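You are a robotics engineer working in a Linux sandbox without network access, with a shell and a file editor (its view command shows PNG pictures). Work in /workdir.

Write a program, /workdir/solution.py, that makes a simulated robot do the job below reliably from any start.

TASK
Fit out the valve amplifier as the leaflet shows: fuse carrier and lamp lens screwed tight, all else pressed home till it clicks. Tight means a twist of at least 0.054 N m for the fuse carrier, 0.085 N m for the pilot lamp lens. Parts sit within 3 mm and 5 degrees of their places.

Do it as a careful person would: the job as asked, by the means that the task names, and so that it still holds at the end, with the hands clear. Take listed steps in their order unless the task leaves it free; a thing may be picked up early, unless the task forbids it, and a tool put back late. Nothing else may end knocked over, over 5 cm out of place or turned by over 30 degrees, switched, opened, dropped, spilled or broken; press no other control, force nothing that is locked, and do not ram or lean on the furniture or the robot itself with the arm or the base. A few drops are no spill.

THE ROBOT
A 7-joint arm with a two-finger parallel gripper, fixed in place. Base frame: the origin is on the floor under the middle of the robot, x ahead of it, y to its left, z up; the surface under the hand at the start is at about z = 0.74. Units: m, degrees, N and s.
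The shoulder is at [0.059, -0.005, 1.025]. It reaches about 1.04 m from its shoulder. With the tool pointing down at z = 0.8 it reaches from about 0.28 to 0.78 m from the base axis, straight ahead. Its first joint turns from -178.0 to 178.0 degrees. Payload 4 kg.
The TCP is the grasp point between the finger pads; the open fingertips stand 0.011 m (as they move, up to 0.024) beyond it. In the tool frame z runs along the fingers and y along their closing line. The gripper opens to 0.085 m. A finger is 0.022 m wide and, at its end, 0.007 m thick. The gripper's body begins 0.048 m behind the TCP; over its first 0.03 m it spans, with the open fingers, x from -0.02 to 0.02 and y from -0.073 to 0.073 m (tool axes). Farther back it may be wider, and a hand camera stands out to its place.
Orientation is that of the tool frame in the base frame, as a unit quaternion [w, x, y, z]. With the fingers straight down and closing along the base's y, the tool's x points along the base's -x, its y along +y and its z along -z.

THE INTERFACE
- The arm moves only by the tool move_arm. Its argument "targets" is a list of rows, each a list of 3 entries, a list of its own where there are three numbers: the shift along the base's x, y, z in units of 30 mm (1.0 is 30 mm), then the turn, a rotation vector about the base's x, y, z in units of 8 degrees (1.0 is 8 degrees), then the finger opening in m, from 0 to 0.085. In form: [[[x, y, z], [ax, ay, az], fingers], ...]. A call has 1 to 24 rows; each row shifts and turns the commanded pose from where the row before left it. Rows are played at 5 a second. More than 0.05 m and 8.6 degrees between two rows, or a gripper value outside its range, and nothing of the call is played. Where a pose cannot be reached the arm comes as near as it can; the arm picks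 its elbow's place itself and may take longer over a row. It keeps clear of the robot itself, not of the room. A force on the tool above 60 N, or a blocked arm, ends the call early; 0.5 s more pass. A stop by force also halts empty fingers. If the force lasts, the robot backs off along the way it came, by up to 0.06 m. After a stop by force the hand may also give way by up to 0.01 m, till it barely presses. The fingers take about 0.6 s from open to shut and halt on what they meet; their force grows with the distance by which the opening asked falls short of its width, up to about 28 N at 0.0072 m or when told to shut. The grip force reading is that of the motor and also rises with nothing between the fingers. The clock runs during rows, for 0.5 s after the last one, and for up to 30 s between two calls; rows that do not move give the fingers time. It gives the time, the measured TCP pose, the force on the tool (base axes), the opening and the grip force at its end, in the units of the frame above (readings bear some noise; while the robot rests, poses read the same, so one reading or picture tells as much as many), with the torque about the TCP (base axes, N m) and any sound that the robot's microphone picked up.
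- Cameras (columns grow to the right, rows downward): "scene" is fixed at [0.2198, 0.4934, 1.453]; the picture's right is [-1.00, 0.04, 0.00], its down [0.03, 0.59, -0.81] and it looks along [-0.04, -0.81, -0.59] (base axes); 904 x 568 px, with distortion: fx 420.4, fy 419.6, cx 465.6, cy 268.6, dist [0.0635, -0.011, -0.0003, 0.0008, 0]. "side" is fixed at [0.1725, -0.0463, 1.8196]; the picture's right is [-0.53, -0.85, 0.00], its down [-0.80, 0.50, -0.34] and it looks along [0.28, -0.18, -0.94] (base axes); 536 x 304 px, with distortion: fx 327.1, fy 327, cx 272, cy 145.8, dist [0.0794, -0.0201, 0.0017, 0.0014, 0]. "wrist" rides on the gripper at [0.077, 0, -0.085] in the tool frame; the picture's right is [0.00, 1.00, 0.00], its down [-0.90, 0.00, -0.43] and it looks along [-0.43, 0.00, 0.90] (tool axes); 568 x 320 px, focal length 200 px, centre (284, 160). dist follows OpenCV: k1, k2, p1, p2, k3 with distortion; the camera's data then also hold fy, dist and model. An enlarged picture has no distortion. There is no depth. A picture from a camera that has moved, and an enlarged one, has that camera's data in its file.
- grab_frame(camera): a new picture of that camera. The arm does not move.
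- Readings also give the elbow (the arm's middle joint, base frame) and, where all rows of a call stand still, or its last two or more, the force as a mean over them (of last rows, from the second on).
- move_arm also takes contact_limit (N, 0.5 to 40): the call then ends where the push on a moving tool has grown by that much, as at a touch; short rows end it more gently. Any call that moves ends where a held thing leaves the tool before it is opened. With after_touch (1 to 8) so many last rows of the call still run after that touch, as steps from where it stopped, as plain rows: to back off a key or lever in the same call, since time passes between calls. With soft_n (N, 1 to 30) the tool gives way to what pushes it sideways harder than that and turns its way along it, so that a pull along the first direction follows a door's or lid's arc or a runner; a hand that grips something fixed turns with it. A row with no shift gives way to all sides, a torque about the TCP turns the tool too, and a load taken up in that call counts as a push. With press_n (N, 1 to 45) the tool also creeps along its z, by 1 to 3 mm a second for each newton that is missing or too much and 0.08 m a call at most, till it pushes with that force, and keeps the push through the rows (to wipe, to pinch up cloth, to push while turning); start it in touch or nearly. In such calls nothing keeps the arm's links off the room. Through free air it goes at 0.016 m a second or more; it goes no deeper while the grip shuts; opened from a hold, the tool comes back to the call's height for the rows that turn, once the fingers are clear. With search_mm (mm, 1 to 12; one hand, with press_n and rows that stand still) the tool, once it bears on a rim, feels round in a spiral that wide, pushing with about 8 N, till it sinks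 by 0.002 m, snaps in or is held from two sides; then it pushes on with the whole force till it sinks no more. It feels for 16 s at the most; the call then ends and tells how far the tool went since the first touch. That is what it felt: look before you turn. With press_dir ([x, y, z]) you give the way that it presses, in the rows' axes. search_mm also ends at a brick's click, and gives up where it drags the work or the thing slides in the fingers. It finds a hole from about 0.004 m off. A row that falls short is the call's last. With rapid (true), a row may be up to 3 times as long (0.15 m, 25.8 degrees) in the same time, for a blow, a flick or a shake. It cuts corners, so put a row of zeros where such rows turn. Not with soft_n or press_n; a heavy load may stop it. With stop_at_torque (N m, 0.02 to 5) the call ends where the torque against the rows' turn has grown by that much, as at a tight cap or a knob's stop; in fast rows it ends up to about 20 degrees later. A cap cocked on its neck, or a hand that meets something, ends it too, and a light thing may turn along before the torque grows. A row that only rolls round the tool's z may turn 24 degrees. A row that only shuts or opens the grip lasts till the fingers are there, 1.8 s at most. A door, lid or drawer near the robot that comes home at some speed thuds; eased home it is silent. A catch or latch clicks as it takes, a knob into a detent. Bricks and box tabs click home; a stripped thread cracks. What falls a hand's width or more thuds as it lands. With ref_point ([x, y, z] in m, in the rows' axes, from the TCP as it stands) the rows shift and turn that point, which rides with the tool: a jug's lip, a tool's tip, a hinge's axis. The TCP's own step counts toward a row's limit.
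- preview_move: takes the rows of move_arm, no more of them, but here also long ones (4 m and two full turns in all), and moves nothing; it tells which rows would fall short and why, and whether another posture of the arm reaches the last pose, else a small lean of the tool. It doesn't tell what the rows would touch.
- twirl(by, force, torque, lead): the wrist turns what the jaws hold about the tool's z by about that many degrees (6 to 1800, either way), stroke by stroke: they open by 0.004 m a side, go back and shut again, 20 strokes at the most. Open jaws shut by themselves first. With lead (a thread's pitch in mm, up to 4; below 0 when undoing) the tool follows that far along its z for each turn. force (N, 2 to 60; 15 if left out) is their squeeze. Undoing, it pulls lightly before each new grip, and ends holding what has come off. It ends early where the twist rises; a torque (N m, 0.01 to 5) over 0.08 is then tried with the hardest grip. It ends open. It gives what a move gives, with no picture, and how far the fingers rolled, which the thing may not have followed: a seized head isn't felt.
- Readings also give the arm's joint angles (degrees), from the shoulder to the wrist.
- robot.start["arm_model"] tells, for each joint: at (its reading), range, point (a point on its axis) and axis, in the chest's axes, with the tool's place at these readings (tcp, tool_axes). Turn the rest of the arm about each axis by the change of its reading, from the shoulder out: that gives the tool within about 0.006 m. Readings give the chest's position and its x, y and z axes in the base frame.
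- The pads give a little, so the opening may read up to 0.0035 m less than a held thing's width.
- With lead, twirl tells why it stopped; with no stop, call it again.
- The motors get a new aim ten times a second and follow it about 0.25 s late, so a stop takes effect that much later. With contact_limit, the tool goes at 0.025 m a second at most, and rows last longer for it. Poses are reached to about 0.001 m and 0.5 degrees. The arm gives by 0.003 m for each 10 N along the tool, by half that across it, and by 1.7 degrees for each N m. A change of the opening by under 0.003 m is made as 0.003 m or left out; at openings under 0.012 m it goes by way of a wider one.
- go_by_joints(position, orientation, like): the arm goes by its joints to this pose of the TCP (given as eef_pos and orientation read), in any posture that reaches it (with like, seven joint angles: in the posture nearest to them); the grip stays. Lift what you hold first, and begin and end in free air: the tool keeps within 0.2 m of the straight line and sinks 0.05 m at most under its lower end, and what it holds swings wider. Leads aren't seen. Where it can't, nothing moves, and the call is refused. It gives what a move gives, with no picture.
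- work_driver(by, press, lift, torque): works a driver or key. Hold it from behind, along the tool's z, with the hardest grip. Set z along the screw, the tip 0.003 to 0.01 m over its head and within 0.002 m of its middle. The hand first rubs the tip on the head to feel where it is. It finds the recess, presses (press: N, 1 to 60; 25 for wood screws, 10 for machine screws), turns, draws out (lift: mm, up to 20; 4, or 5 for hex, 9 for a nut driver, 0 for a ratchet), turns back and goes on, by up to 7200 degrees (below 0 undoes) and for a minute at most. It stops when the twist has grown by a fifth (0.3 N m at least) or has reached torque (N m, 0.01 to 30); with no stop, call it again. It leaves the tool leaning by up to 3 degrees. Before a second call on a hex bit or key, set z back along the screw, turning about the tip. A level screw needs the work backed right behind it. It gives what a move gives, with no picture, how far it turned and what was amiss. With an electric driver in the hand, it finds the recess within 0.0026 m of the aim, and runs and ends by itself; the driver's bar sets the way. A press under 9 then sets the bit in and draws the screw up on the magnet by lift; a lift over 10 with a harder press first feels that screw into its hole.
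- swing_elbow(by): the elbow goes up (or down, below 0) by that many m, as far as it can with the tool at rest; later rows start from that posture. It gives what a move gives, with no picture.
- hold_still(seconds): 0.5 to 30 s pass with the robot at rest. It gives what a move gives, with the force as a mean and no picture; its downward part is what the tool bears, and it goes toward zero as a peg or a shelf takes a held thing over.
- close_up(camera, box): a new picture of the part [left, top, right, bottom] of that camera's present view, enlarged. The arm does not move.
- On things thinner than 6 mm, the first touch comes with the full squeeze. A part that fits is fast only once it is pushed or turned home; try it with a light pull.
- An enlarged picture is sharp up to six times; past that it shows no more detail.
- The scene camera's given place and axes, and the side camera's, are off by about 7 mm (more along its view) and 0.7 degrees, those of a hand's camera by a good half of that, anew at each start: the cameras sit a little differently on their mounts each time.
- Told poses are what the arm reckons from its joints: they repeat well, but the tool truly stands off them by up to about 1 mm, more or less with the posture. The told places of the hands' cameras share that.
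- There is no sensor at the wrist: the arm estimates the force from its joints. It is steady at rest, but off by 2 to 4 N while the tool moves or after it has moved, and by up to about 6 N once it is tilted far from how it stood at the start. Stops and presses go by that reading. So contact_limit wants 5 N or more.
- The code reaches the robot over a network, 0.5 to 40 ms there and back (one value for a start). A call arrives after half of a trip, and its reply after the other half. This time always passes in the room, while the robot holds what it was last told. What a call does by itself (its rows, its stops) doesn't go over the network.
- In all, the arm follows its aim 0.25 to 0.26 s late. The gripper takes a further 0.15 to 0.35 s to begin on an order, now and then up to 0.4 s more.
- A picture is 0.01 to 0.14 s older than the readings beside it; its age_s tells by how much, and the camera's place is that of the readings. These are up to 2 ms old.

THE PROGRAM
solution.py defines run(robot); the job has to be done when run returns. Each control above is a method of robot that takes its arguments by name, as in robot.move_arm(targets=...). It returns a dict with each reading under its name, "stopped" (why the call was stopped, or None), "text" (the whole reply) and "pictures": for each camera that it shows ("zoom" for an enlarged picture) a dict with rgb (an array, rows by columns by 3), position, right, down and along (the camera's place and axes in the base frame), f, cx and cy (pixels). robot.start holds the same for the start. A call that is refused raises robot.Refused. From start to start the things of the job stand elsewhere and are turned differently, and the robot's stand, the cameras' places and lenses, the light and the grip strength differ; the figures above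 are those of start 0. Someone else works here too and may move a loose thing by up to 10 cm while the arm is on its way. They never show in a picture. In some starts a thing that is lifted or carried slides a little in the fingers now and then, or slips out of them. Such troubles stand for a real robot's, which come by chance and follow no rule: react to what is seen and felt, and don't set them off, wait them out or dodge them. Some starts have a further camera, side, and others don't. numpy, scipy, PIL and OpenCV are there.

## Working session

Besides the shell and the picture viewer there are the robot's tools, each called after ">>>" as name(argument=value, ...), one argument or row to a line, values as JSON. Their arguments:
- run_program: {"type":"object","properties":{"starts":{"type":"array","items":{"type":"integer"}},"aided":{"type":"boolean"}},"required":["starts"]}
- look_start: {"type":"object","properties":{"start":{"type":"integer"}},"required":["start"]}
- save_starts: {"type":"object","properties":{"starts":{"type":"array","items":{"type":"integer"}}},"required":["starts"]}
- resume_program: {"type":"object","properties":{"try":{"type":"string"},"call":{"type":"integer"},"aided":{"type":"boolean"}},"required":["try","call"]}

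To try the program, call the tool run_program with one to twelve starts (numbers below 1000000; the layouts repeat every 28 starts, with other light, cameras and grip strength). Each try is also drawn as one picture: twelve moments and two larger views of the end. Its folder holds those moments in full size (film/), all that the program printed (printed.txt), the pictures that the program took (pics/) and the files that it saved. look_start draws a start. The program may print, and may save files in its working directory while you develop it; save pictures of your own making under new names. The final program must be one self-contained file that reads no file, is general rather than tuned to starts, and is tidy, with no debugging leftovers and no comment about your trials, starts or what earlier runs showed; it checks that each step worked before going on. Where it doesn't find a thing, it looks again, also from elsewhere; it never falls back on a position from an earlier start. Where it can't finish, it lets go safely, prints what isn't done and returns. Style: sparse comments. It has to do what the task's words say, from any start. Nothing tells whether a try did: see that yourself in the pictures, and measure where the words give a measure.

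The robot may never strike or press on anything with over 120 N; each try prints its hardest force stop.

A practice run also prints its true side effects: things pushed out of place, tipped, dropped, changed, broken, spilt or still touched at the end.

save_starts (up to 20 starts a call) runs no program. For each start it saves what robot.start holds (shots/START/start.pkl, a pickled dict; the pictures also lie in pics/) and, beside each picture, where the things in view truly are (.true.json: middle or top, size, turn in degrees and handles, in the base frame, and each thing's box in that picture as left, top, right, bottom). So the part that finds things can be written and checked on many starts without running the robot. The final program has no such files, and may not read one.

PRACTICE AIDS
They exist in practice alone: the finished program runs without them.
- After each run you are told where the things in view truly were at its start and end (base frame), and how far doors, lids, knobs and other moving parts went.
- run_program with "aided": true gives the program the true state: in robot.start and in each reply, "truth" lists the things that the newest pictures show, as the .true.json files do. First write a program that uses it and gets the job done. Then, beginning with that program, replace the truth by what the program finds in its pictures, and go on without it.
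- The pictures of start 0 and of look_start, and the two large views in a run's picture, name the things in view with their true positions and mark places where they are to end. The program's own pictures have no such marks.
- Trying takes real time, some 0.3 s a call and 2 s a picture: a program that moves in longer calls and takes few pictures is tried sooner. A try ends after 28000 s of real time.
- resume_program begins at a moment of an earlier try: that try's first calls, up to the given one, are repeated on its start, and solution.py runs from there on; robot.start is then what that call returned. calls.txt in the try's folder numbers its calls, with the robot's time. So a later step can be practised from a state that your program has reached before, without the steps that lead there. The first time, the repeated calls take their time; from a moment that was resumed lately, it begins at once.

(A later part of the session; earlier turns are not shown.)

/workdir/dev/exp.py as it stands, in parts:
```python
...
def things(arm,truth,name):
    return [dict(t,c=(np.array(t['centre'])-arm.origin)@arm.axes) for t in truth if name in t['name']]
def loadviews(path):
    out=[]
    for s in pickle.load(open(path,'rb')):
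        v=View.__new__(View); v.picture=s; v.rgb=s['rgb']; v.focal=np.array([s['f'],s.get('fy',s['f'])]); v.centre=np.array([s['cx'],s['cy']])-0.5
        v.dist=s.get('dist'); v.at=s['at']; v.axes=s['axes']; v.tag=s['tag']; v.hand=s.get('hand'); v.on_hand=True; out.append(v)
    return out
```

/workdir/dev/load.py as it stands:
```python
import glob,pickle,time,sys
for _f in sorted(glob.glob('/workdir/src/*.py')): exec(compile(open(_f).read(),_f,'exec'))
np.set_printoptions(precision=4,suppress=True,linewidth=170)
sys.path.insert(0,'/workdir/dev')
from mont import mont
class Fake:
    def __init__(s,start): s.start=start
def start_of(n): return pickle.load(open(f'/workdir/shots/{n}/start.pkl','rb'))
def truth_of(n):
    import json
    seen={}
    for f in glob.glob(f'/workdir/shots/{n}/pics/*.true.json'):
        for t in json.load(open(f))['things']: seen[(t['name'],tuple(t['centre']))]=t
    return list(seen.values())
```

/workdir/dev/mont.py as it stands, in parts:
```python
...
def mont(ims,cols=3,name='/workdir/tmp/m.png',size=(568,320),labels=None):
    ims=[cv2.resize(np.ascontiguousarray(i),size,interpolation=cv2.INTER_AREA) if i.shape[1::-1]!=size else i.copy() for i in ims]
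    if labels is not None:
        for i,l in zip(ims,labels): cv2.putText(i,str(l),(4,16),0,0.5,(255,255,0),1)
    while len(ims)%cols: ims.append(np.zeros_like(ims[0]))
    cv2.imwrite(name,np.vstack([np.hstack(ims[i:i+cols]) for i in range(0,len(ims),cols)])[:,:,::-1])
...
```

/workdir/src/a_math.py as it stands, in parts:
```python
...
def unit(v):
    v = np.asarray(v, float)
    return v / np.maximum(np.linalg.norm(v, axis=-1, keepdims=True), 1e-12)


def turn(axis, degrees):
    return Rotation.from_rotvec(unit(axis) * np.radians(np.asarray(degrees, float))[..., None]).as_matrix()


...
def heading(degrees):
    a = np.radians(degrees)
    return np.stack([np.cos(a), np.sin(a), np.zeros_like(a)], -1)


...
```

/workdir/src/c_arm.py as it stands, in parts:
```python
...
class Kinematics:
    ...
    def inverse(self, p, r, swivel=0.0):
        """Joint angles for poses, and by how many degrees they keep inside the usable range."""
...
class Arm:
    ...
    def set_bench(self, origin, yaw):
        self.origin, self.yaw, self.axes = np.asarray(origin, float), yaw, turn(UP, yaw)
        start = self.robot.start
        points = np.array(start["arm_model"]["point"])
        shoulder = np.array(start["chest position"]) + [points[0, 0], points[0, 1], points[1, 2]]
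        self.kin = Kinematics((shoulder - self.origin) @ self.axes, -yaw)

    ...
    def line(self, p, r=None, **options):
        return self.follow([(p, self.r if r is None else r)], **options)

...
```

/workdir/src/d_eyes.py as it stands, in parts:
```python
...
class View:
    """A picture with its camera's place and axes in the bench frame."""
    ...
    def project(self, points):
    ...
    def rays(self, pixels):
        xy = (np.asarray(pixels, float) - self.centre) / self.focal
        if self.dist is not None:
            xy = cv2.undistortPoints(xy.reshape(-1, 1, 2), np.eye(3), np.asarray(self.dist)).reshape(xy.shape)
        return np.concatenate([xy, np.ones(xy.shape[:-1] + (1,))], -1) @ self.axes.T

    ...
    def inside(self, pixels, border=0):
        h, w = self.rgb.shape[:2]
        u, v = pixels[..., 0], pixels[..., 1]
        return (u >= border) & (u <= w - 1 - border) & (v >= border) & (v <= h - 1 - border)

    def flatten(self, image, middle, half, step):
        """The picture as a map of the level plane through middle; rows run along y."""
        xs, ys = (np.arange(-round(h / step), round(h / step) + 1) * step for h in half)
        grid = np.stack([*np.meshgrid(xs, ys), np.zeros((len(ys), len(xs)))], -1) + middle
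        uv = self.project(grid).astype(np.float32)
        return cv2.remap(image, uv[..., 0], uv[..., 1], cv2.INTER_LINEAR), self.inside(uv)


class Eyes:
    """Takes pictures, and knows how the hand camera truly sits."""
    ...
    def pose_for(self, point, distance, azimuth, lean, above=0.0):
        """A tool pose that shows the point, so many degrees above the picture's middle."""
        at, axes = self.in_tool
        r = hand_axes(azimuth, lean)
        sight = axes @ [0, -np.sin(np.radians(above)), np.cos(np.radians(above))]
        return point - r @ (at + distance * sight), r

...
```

View /workdir/tmp/m.png

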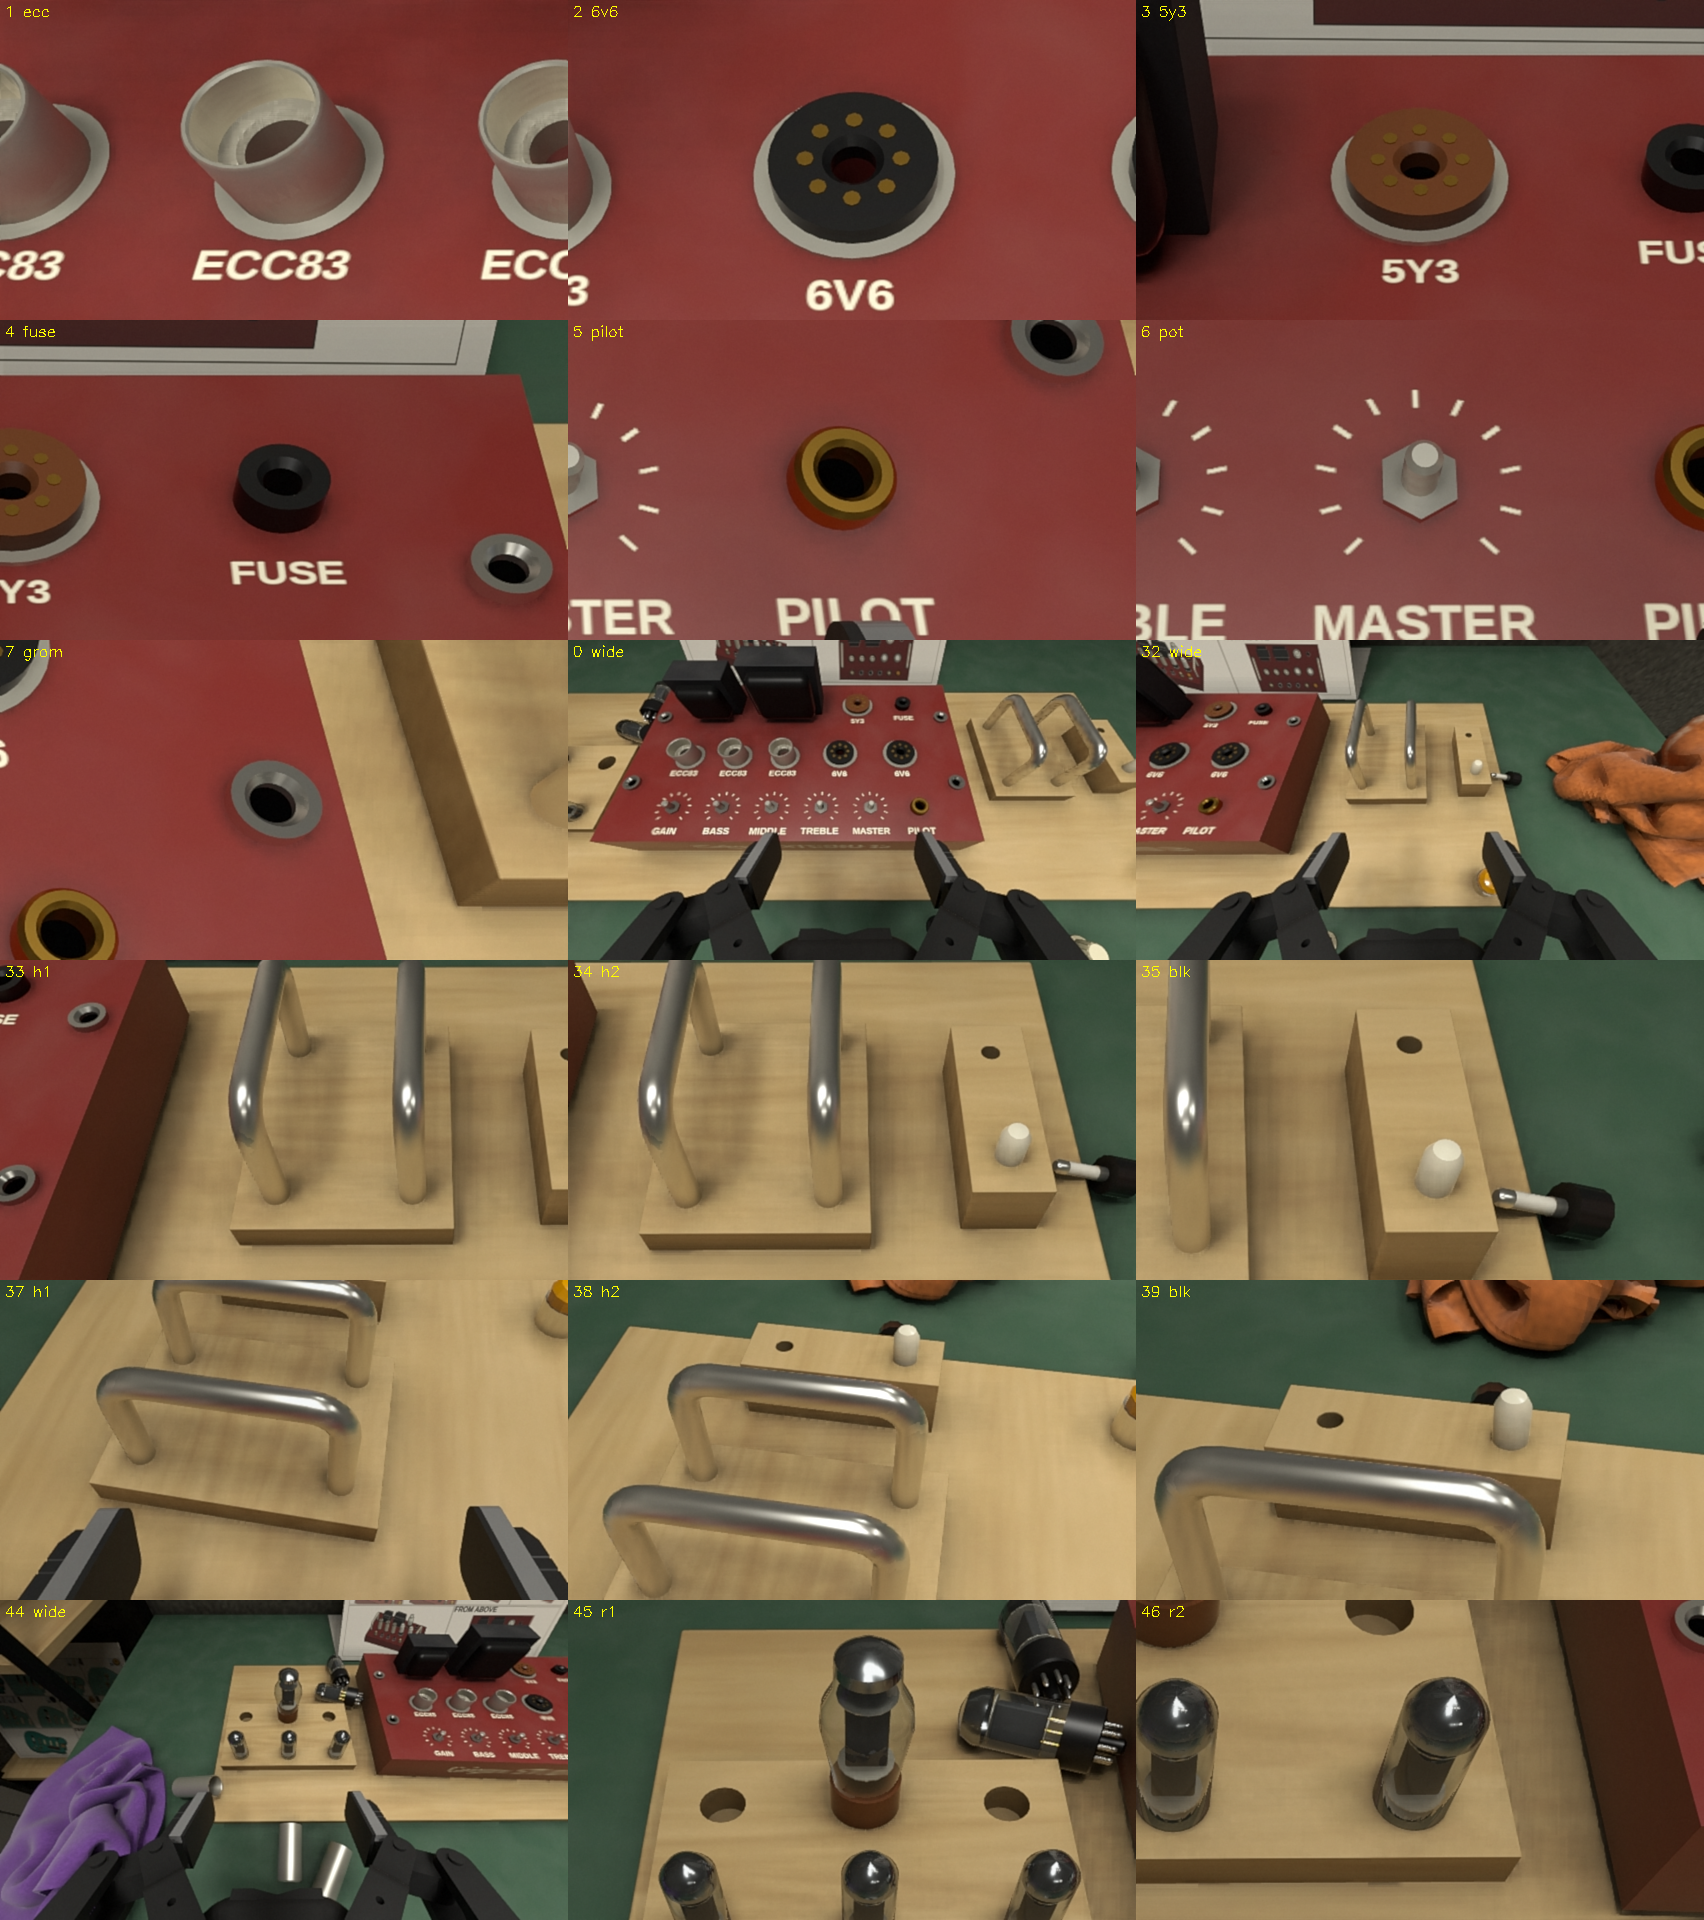

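```bash
cd /workdir; cat > dev/meas.py <<'EOF'
exec(open('/workdir/dev/exp.py').read())
from scipy.optimize import minimize
arm=Arm(Fake(start_of(0))); o,yaw,mount=pickle.load(open('/workdir/runs/009_start0/cal.pkl','rb')); arm.set_bench(o,yaw)
V=[View(s,arm,mount) for s in pickle.load(open('/workdir/runs/006_start0/shots.pkl','rb'))]+[v for v in loadviews('/workdir/runs/009_start0/shots.pkl')[:53]]
def prep(V):
  for v in V:
    g=cv2.GaussianBlur(np.sqrt(v.rgb.astype(np.float32)),(0,0),0.9)
    v.gx=cv2.Sobel(g,-1,1,0)/8; v.gy=cv2.Sobel(g,-1,0,1)/8
prep(V)
def score(P,T,minf=500,VV=None):
    """P,T: (...,n,3) points and tangents"""
    tot=0;cnt=0
    for v in VV or V:
        if v.focal[0]<minf: continue
        uv=v.project(P); m=v.inside(uv,2)
        if m.mean()<0.2: continue
        t=unit(v.project(P+T*1e-4)-uv); sh=uv.shape[:-1]; u=uv.reshape(-1,sh[-1],2).astype(np.float32)
        gx=cv2.remap(v.gx,u[...,0],u[...,1],1).reshape(*sh,3); gy=cv2.remap(v.gy,u[...,0],u[...,1],1).reshape(*sh,3)
        n=np.linalg.norm(gx*t[...,1:]-gy*t[...,:1],axis=-1)-np.linalg.norm(gx*t[...,:1]+gy*t[...,1:],axis=-1)
        tot=tot+(np.sqrt(np.maximum(n,0))*m).sum(-1); cnt=cnt+m.sum(-1)
    return tot/np.maximum(cnt,1)
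A=np.arange(0,360,7.5)
def circ(x,y,r,z):
    x,y,r,z=np.broadcast_arrays(x,y,r,z)
    P=np.stack([x,y,z],-1)[...,None,:]+r[...,None,None]*heading(A); return P*MM,np.broadcast_to(heading(A+90),P.shape)
def prof(x,y,rmax=21,z0=802,z1=826):
    r,z=np.meshgrid(np.arange(1,rmax,0.2),np.arange(z1,z0,-0.2)); s=score(*circ(x,y,r,z))
    pk=(s==ndimage.maximum_filter(s,(15,5)))&(s>0.55*s.max()); out=[]
    for k in np.argsort(-s[pk])[:6]:
        f=minimize(lambda q:-score(*circ(*q)),[x,y,r[pk][k],z[pk][k]],method='Nelder-Mead',options=dict(initial_simplex=np.array([x,y,r[pk][k],z[pk][k]])+np.vstack([np.zeros(4),np.eye(4)*0.4]),xatol=0.03,fatol=1e-3))
        out.append((*f.x.round(2).tolist(),round(-float(f.fun),2)))
    return out,s
if __name__=='__main__':
  for k,(x,y,*e) in {'ecc':(-66,-12),'6v6':(46,-8),'6v6b':(112,-8),'5y3':(66,67),'fuse':(122,67),'pilot':(124,-72),'pot':(77,-72),'grom':(166,-45),'gromb':(166,45),'gromc':(-166,-45),'fhole':(385,46,10,770,790),'rhole':(-258,6,14,760,775),'rhole2':(-390,6,14,760,775)}.items():
    out,s=prof(x,y,*e); print(k,out)
EOF
time python3 dev/meas.py
```

```text
ecc [(-65.89, -11.96, 11.97, 820.23, 1.27), (-65.88, -11.95, 10.95, 820.34, 1.21), (-65.88, -12.02, 15.56, 803.92, 1.17), (-65.89, -12.0, 6.55, 810.12, 1.07), (-65.95, -11.93, 12.24, 804.12, 0.88)]
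6v6 [(45.93, -8.07, 18.55, 804.24, 1.49), (45.91, -8.02, 15.71, 806.87, 1.48), (45.93, -8.05, 5.5, 808.41, 1.36), (45.99, -7.96, 4.21, 806.33, 0.93)]
6v6b [(111.87, -8.01, 18.59, 804.46, 1.36), (112.05, -7.99, 15.81, 806.09, 1.31), (111.85, -8.0, 5.48, 808.49, 1.12), (111.66, -7.95, 4.12, 806.91, 0.98)]
5y3 [(66.0, 65.88, 3.99, 806.8, 1.49), (66.24, 66.42, 16.08, 805.04, 1.05), (65.96, 65.83, 18.55, 804.35, 1.25), (65.95, 65.85, 15.42, 808.1, 1.04)]
fuse [(121.85, 65.76, 4.04, 807.89, 1.06), (121.92, 65.81, 9.46, 809.18, 0.97), (121.94, 65.97, 5.56, 809.29, 0.81), (121.83, 65.72, 9.35, 803.4, 0.84), (121.79, 65.72, 9.29, 803.37, 0.84), (123.58, 67.43, 7.41, 809.2, 0.6)]
pilot [(123.87, -72.09, 5.53, 809.26, 1.33), (123.93, -72.06, 4.6, 807.89, 1.24), (123.89, -72.1, 7.54, 809.08, 1.11), (123.98, -71.94, 8.32, 807.35, 0.82), (123.77, -72.01, 8.2, 802.95, 0.81)]
pot [(76.93, -72.0, 2.0, 815.03, 1.11), (76.89, -71.99, 6.24, 805.36, 0.93), (76.9, -72.04, 2.92, 813.98, 0.76), (76.89, -71.97, 2.99, 805.4, 0.72)]
grom [(165.91, -45.18, 3.92, 804.66, 1.51), (165.93, -45.14, 8.09, 806.06, 1.15), (165.91, -45.15, 5.57, 806.23, 0.96)]
gromb [(165.89, 44.76, 3.91, 804.8, 1.19), (165.9, 44.8, 8.08, 806.2, 0.83), (165.94, 44.73, 5.59, 806.47, 0.67)]
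gromc [(-165.77, -44.81, 3.87, 804.55, 1.82), (-165.8, -44.79, 8.08, 806.08, 1.39), (-165.78, -44.79, 5.5, 806.32, 1.31)]
fhole [(384.64, 44.52, 4.29, 783.16, 1.26)]
rhole [(-257.83, 5.34, 10.59, 768.33, 1.5)]
rhole2 [(-389.56, 5.48, 10.57, 768.1, 1.43)]
real	1m6.479s
user	1m4.654s
sys	0m3.756s
```

```bash
cd /workdir; cat > dev/meas2.py <<'EOF'
exec(open('/workdir/dev/meas.py').read().split("if __name__")[0])
def rect(x0,x1,y0,y1,z):
    t=np.linspace(0.05,0.95,14)[:,None]; c=np.array([[x0,y0,z],[x1,y0,z],[x1,y1,z],[x0,y1,z]],float)
    P=np.concatenate([c[i]+t*(c[(i+1)%4]-c[i]) for i in range(4)]); T=np.repeat([unit(c[(i+1)%4]-c[i]) for i in range(4)],14,0)
    return P*MM,T
def fitrect(q,minf=500):
    q=np.array(q,float)
    for span,st in ((6,0.5),(2,0.25),(1,0.1)):
      for rep in range(2):
        for i in range(5):
            ds=np.arange(-span,span+1e-6,st); PT=[rect(*(q+np.eye(5)[i]*d)) for d in ds]
            s=score(np.array([p for p,t in PT]),np.array([t for p,t in PT]),minf); q[i]+=ds[s.argmax()]
    return q.round(1),s.max()
for k,q in {'board':(-420,411,-150,152,754),'rack':(-417,-231,-91,33,768),'hblock':(230,322,-45,75,766),'sblock':(368,402,-33,63,783),'t1':(-143,-80,60,88,850),'t2':(-55,22,56,90,862)}.items():
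    print(k,fitrect(q,150 if k in('board',) else 500))
ims=[]
for z,v in ((0.754,V[76]),(0.754,V[56]),(0.85,V[0])):
    f=v.flatten(v.rgb,np.array([0,0,z]),(0.8,0.35),0.001)[0][::-1].copy()
    for x in range(-800,801,100): cv2.line(f,(x+800,0),(x+800,700),(255,255,0),1)
    for y in range(-300,301,100): cv2.line(f,(0,350-y),(1600,350-y),(255,255,0),1)
    ims.append(f)
cv2.imwrite('/workdir/tmp/m.png',np.vstack(ims[:2])[:,:,::-1])
EOF
time python3 dev/meas2.py
```

```text
board (array([-428.6,  405.2, -154.5,  154. ,  753.3]), np.float64(0.8946922638177331))
rack (array([-422.1, -229.6,  -82.5,   33.4,  768. ]), np.float64(0.902363470773754))
hblock (array([232.8, 327.8, -43. ,  82.8, 767.3]), np.float64(0.7109235124589487))
sblock (array([368. , 401.8, -33.1,  62.4, 782.7]), np.float64(0.9263658423564534))
t1 (array([-146.6,  -75. ,   50.1,   90.8,  849.3]), np.float64(0.5500939046538168))
t2 (array([-54.8,  22.8,  50.1,  90.6, 863. ]), np.float64(1.0529663124271844))
real	0m5.365s
user	0m4.187s
sys	0m1.367s
```

View /workdir/tmp/m.png

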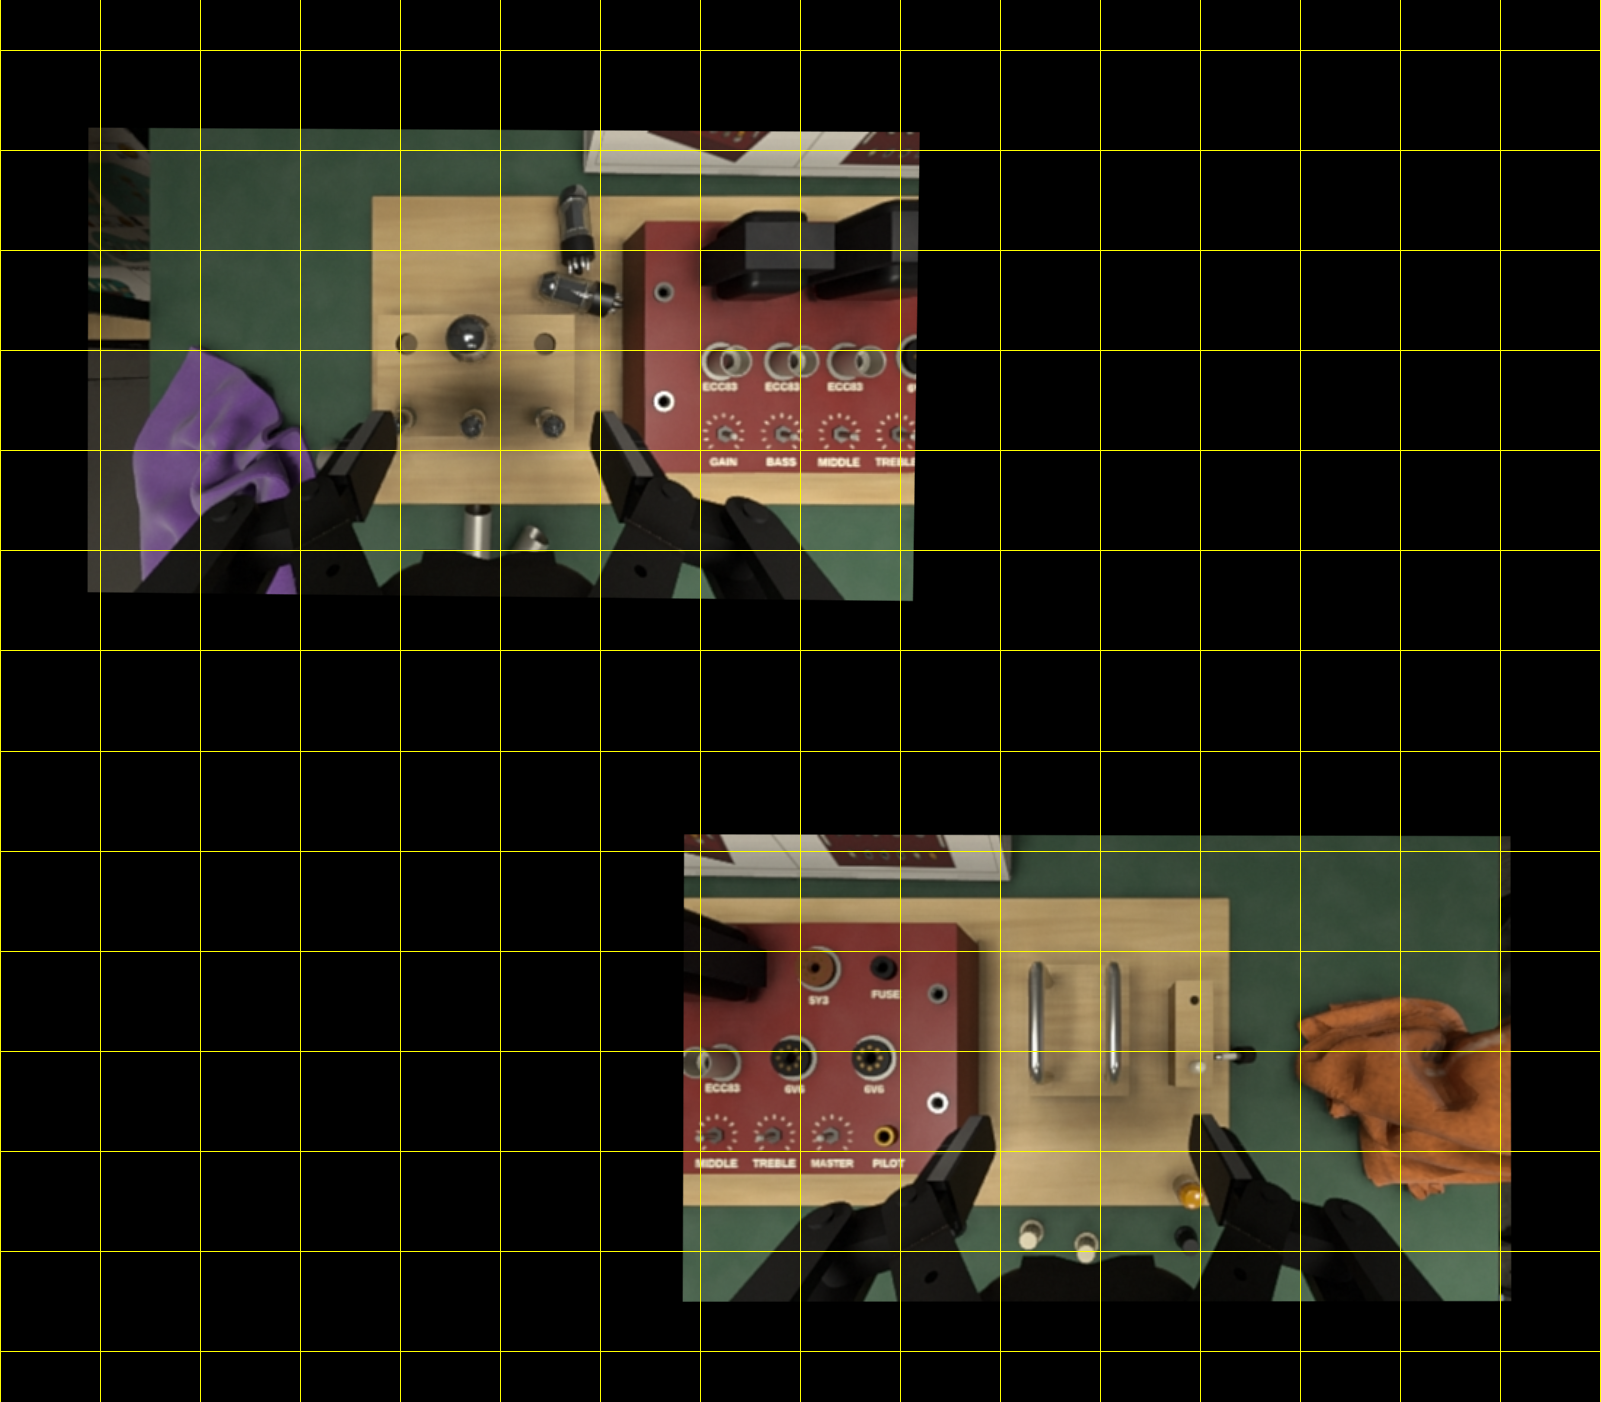

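```bash
cd /workdir; cat > dev/t_lay.py <<'EOF'
exec(open('/workdir/dev/exp.py').read())
def bench_of(n):
    t=[t for t in truth_of(n) if t['name']=='pilot bulb'][0]; o=np.array(t['centre'])-turn(UP,t['yaw'])@[0.385,-0.015,0]; o[2]=0
    return o,t['yaw']
if __name__=='__main__':
  ims=[]
  for n in range(14):
    arm=Arm(Fake(start_of(n))); arm.set_bench(*bench_of(n)); print(n,'shoulder',arm.kin.shoulder.round(3),end=' ')
    for t in things(arm,truth_of(n),''):
        if t['tilt']>1 and 'shield' not in t['name']: print(t['name'][:6],(t['c']*1000).round().astype(int).tolist(),t['tilt'],end='; ')
    print()
    v=View(arm.robot.start['pictures']['scene' if n in(7,12,13,4) else 'side'],arm)
    f=v.flatten(v.rgb,np.array([0,0,0.74]),(0.9,0.6),0.003)[0][::-1].copy()
    for x in range(0,601,50): cv2.line(f,(x,0),(x,400),(255,255,0),1) if x%100==0 else 0
    for y in range(0,401,100): cv2.line(f,(0,y),(600,y),(255,255,0),1)
    ims.append(f)
  mont(ims[:14],3,size=(601,401),labels=range(14))
  def tri(obs):
    A=[];b=[]
    for n,uv in obs:
        arm=Arm(Fake(start_of(n))); arm.set_bench(*bench_of(n)); v=View(arm.robot.start['pictures']['scene'],arm); d=unit(v.rays(np.array(uv,float))); M=np.eye(3)-np.outer(d,d); A.append(M); b.append(M@v.at)
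    return np.linalg.lstsq(np.vstack(A),np.concatenate(b),rcond=None)[0]
  k=904/600
  print('leaf TL',tri([(0,(118,203)),(1,(358,211)),(12,(227*k,(1550-1508)*k)),(4,((1064-600)*k,(425-377)*k))]))
  print('leaf TR',tri([(0,(293,157)),(1,(474,209)),(12,(382*k,(1598-1508)*k)),(4,((1180-600)*k,(509-377)*k))]))
EOF
python3 dev/t_lay.py
```

```text
0 shoulder [ 0.123 -0.615  1.025] black- [-229, 112, 769] 92; black- [-225, 52, 769] 92; fuse c [433, -4, 756] 111; 
1 shoulder [ 0.123 -0.615  1.025] black- [-453, 73, 755] 92; black- [-213, -80, 770] 92; brown- [-190, -205, 758] 86; fluted [257, -192, 750] 98; 
2 shoulder [ 0.058 -0.666  1.025] black- [-213, 15, 770] 92; fuse c [456, -61, 749] 90; 
3 shoulder [ 0.022 -0.615  1.025] black- [-459, 61, 762] 77; fuse c [446, 12, 749] 90; 
4 shoulder [ 0.123 -0.615  1.025] black- [-488, 106, 755] 92; black- [-205, -70, 770] 92; fuse c [453, 105, 749] 90; 
5 shoulder [ 0.073 -0.616  1.025] black- [-189, -175, 755] 92; fuse c [456, 23, 749] 90; 
6 shoulder [ 0.072 -0.666  1.024] black- [-176, -140, 769] 92; black- [-220, 53, 769] 92; fuse c [237, 109, 763] 90; 
7 shoulder [ 0.058 -0.666  1.025] black- [-173, -147, 769] 92; black- [-227, 80, 769] 92; 
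8 shoulder [ 0.123 -0.615  1.025] fuse c [455, 85, 749] 90; fluted [323, -169, 755] 43; 
9 shoulder [ 0.123 -0.615  1.025] fuse c [460, -7, 749] 90; 
10 shoulder [ 0.072 -0.616  1.025] black- [-205, -19, 791] 30; black- [-226, 53, 769] 92; 
11 shoulder [ 0.123 -0.615  1.025] black- [-457, 85, 755] 92; fuse c [431, 56, 757] 113; 
12 shoulder [ 0.022 -0.615  1.025] black- [-223, 129, 770] 92; brown- [-512, 78, 758] 86; fuse c [456, 26, 749] 90; pilot  [380, -183, 752] 90; 
13 shoulder [ 0.057 -0.666  1.025] black- [-227, 55, 769] 92; black- [-229, 114, 769] 92; brown- [-198, -190, 762] 80; fuse c [449, 11, 749] 90; 
leaf TL [-0.2266  0.3553  0.9951]
leaf TR [0.2036 0.3681 0.9783]
```

View /workdir/tmp/m.png

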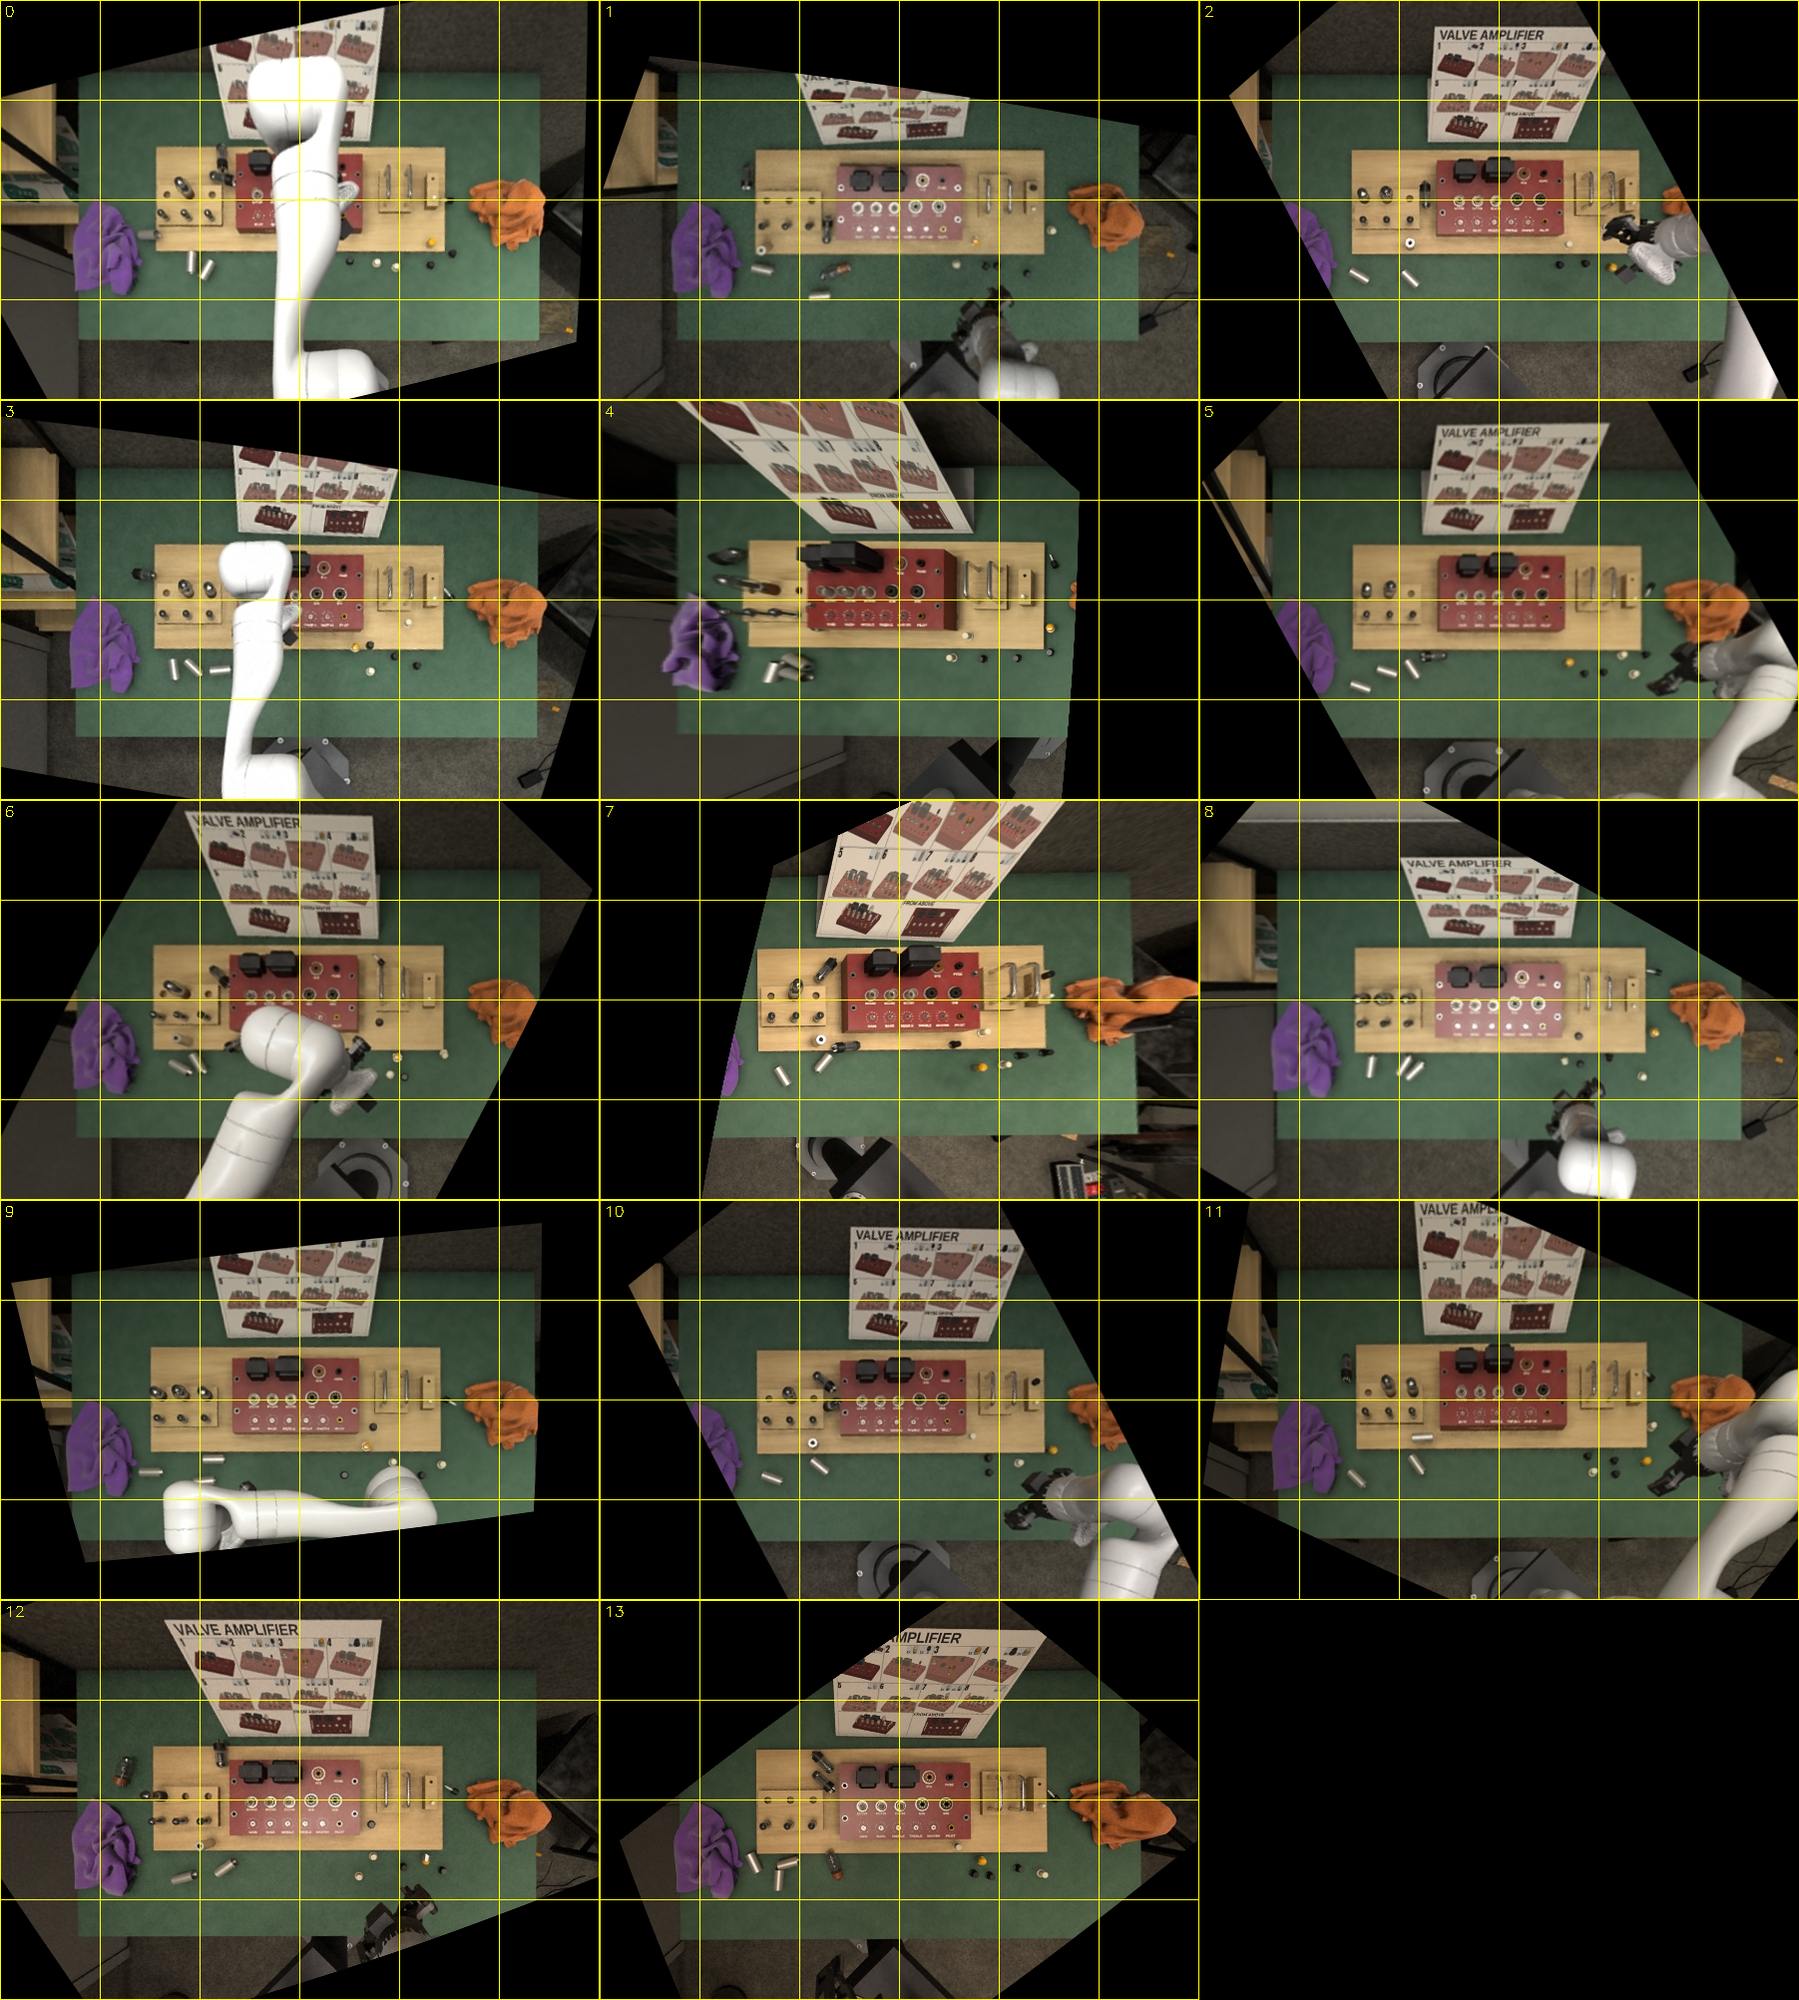

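```bash
cd /workdir; cat > dev/t2.py <<'EOF'
exec(open('/workdir/dev/meas.py').read().split("if __name__")[0])
eyes=Eyes(arm); eyes.mount=mount
q0=np.array([-30,33,1,141,-15,-44,1.]); q1=arm.kin.inverse(*eyes.pose_for(np.array([0.06,-0.02,DECK]),0.22,170,60,above=10))[0]; qh=np.array([-49,36,-7,112,-19,6,49.])
print(q1,(qh-q0)/(q1-q0))
q2=arm.kin.inverse(*eyes.pose_for(np.array([0.06,-0.02,DECK]),0.22,10,60,above=10))[0]; qh2=np.array([-35,42,-2,92,2,34,4.])
print(q2,(qh2-qh)/(q2-qh))
# handle bars
def bar(x,z,r,yc=20):
    out=[]
    for v in V:
        if v.focal[0]<400: continue
        C=np.array([[x,y,z] for y in np.linspace(yc-28,yc+28,12)])*MM; n=unit(np.cross(EY,v.at-C[0]))
        P=np.r_[C+n*r*MM,C-n*r*MM]
        if v.inside(v.project(P)).mean()>0.5: out.append(score(P,np.tile(EY,(24,1)),0,[v]))
    return np.mean(out) if out else 0
for x0 in (250,310):
    b=max((bar(x,z,r),x,z,r) for x in (x0-1,x0,x0+1) for z in np.arange(806,828,1.) for r in (5,5.5,6)); print(b)
    print(minimize(lambda q:-bar(*q),b[1:],method='Nelder-Mead',options=dict(initial_simplex=np.array(b[1:])+np.vstack([np.zeros(3),np.eye(3)*0.5]),xatol=0.05)).x)
# overlay
def seg(im,v,a,b,c=(0,255,255)):
    uv=v.project(np.array([a,b])*MM); cv2.line(im,tuple((uv[0]*16).astype(int)),tuple((uv[1]*16).astype(int)),c,1,cv2.LINE_AA,4)
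def box(im,v,x0,x1,y0,y1,z0,z1):
    c=[(x0,y0),(x1,y0),(x1,y1),(x0,y1)]
    for i in range(4):
        seg(im,v,(*c[i],z1),(*c[(i+1)%4],z1)); seg(im,v,(*c[i],z0),(*c[i],z1))
W=loadviews('/workdir/runs/009_start0/shots.pkl'); ims=[]
for v in (W[0],W[37],W[34],W[45],W[44],V[2],V[4],V[58],W[41]):
    im=v.rgb.copy()
    for b in ((-428,428,-154,154,740,754),(-418,-230,-83,33,754,768),(233,327,-43,83,754,767),(368,402,-33,63,754,783),(-145,-87,52,90,804,850),(-55,23,50,91,804,863),(-48,16,34,105,808,858),(-138,-94,38,103,808,846),(-180,180,-105,105,754,804)): box(im,v,*b)
    for x in (250,310):
        for a,b in (((x,-25,767),(x,-25,816)),((x,65,767),(x,65,816)),((x,-25,816),(x,65,816))): seg(im,v,a,b,(255,0,0))
    ims.append(im)
mont(ims)
EOF
python3 dev/t2.py
```

```text
[-75.915   63.6828  -0.      68.2481 -54.3875  84.0628 135.703 ] [0.4138 0.0978 8.     0.3986 0.1016 0.3904 0.3563]
[  -5.3351   74.6858   -0.       40.6771   49.8577   99.925  -127.0962] [0.3206 0.1551 0.7143 0.2804 0.305  0.2981 0.2555]
(np.float64(0.8758965321407544), 250, np.float64(820.0), 6)
[249.7614 820.0331   5.7313]
(np.float64(0.7202354200893014), 310, np.float64(820.0), 6)
[309.7045 819.8171   5.8354]
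```

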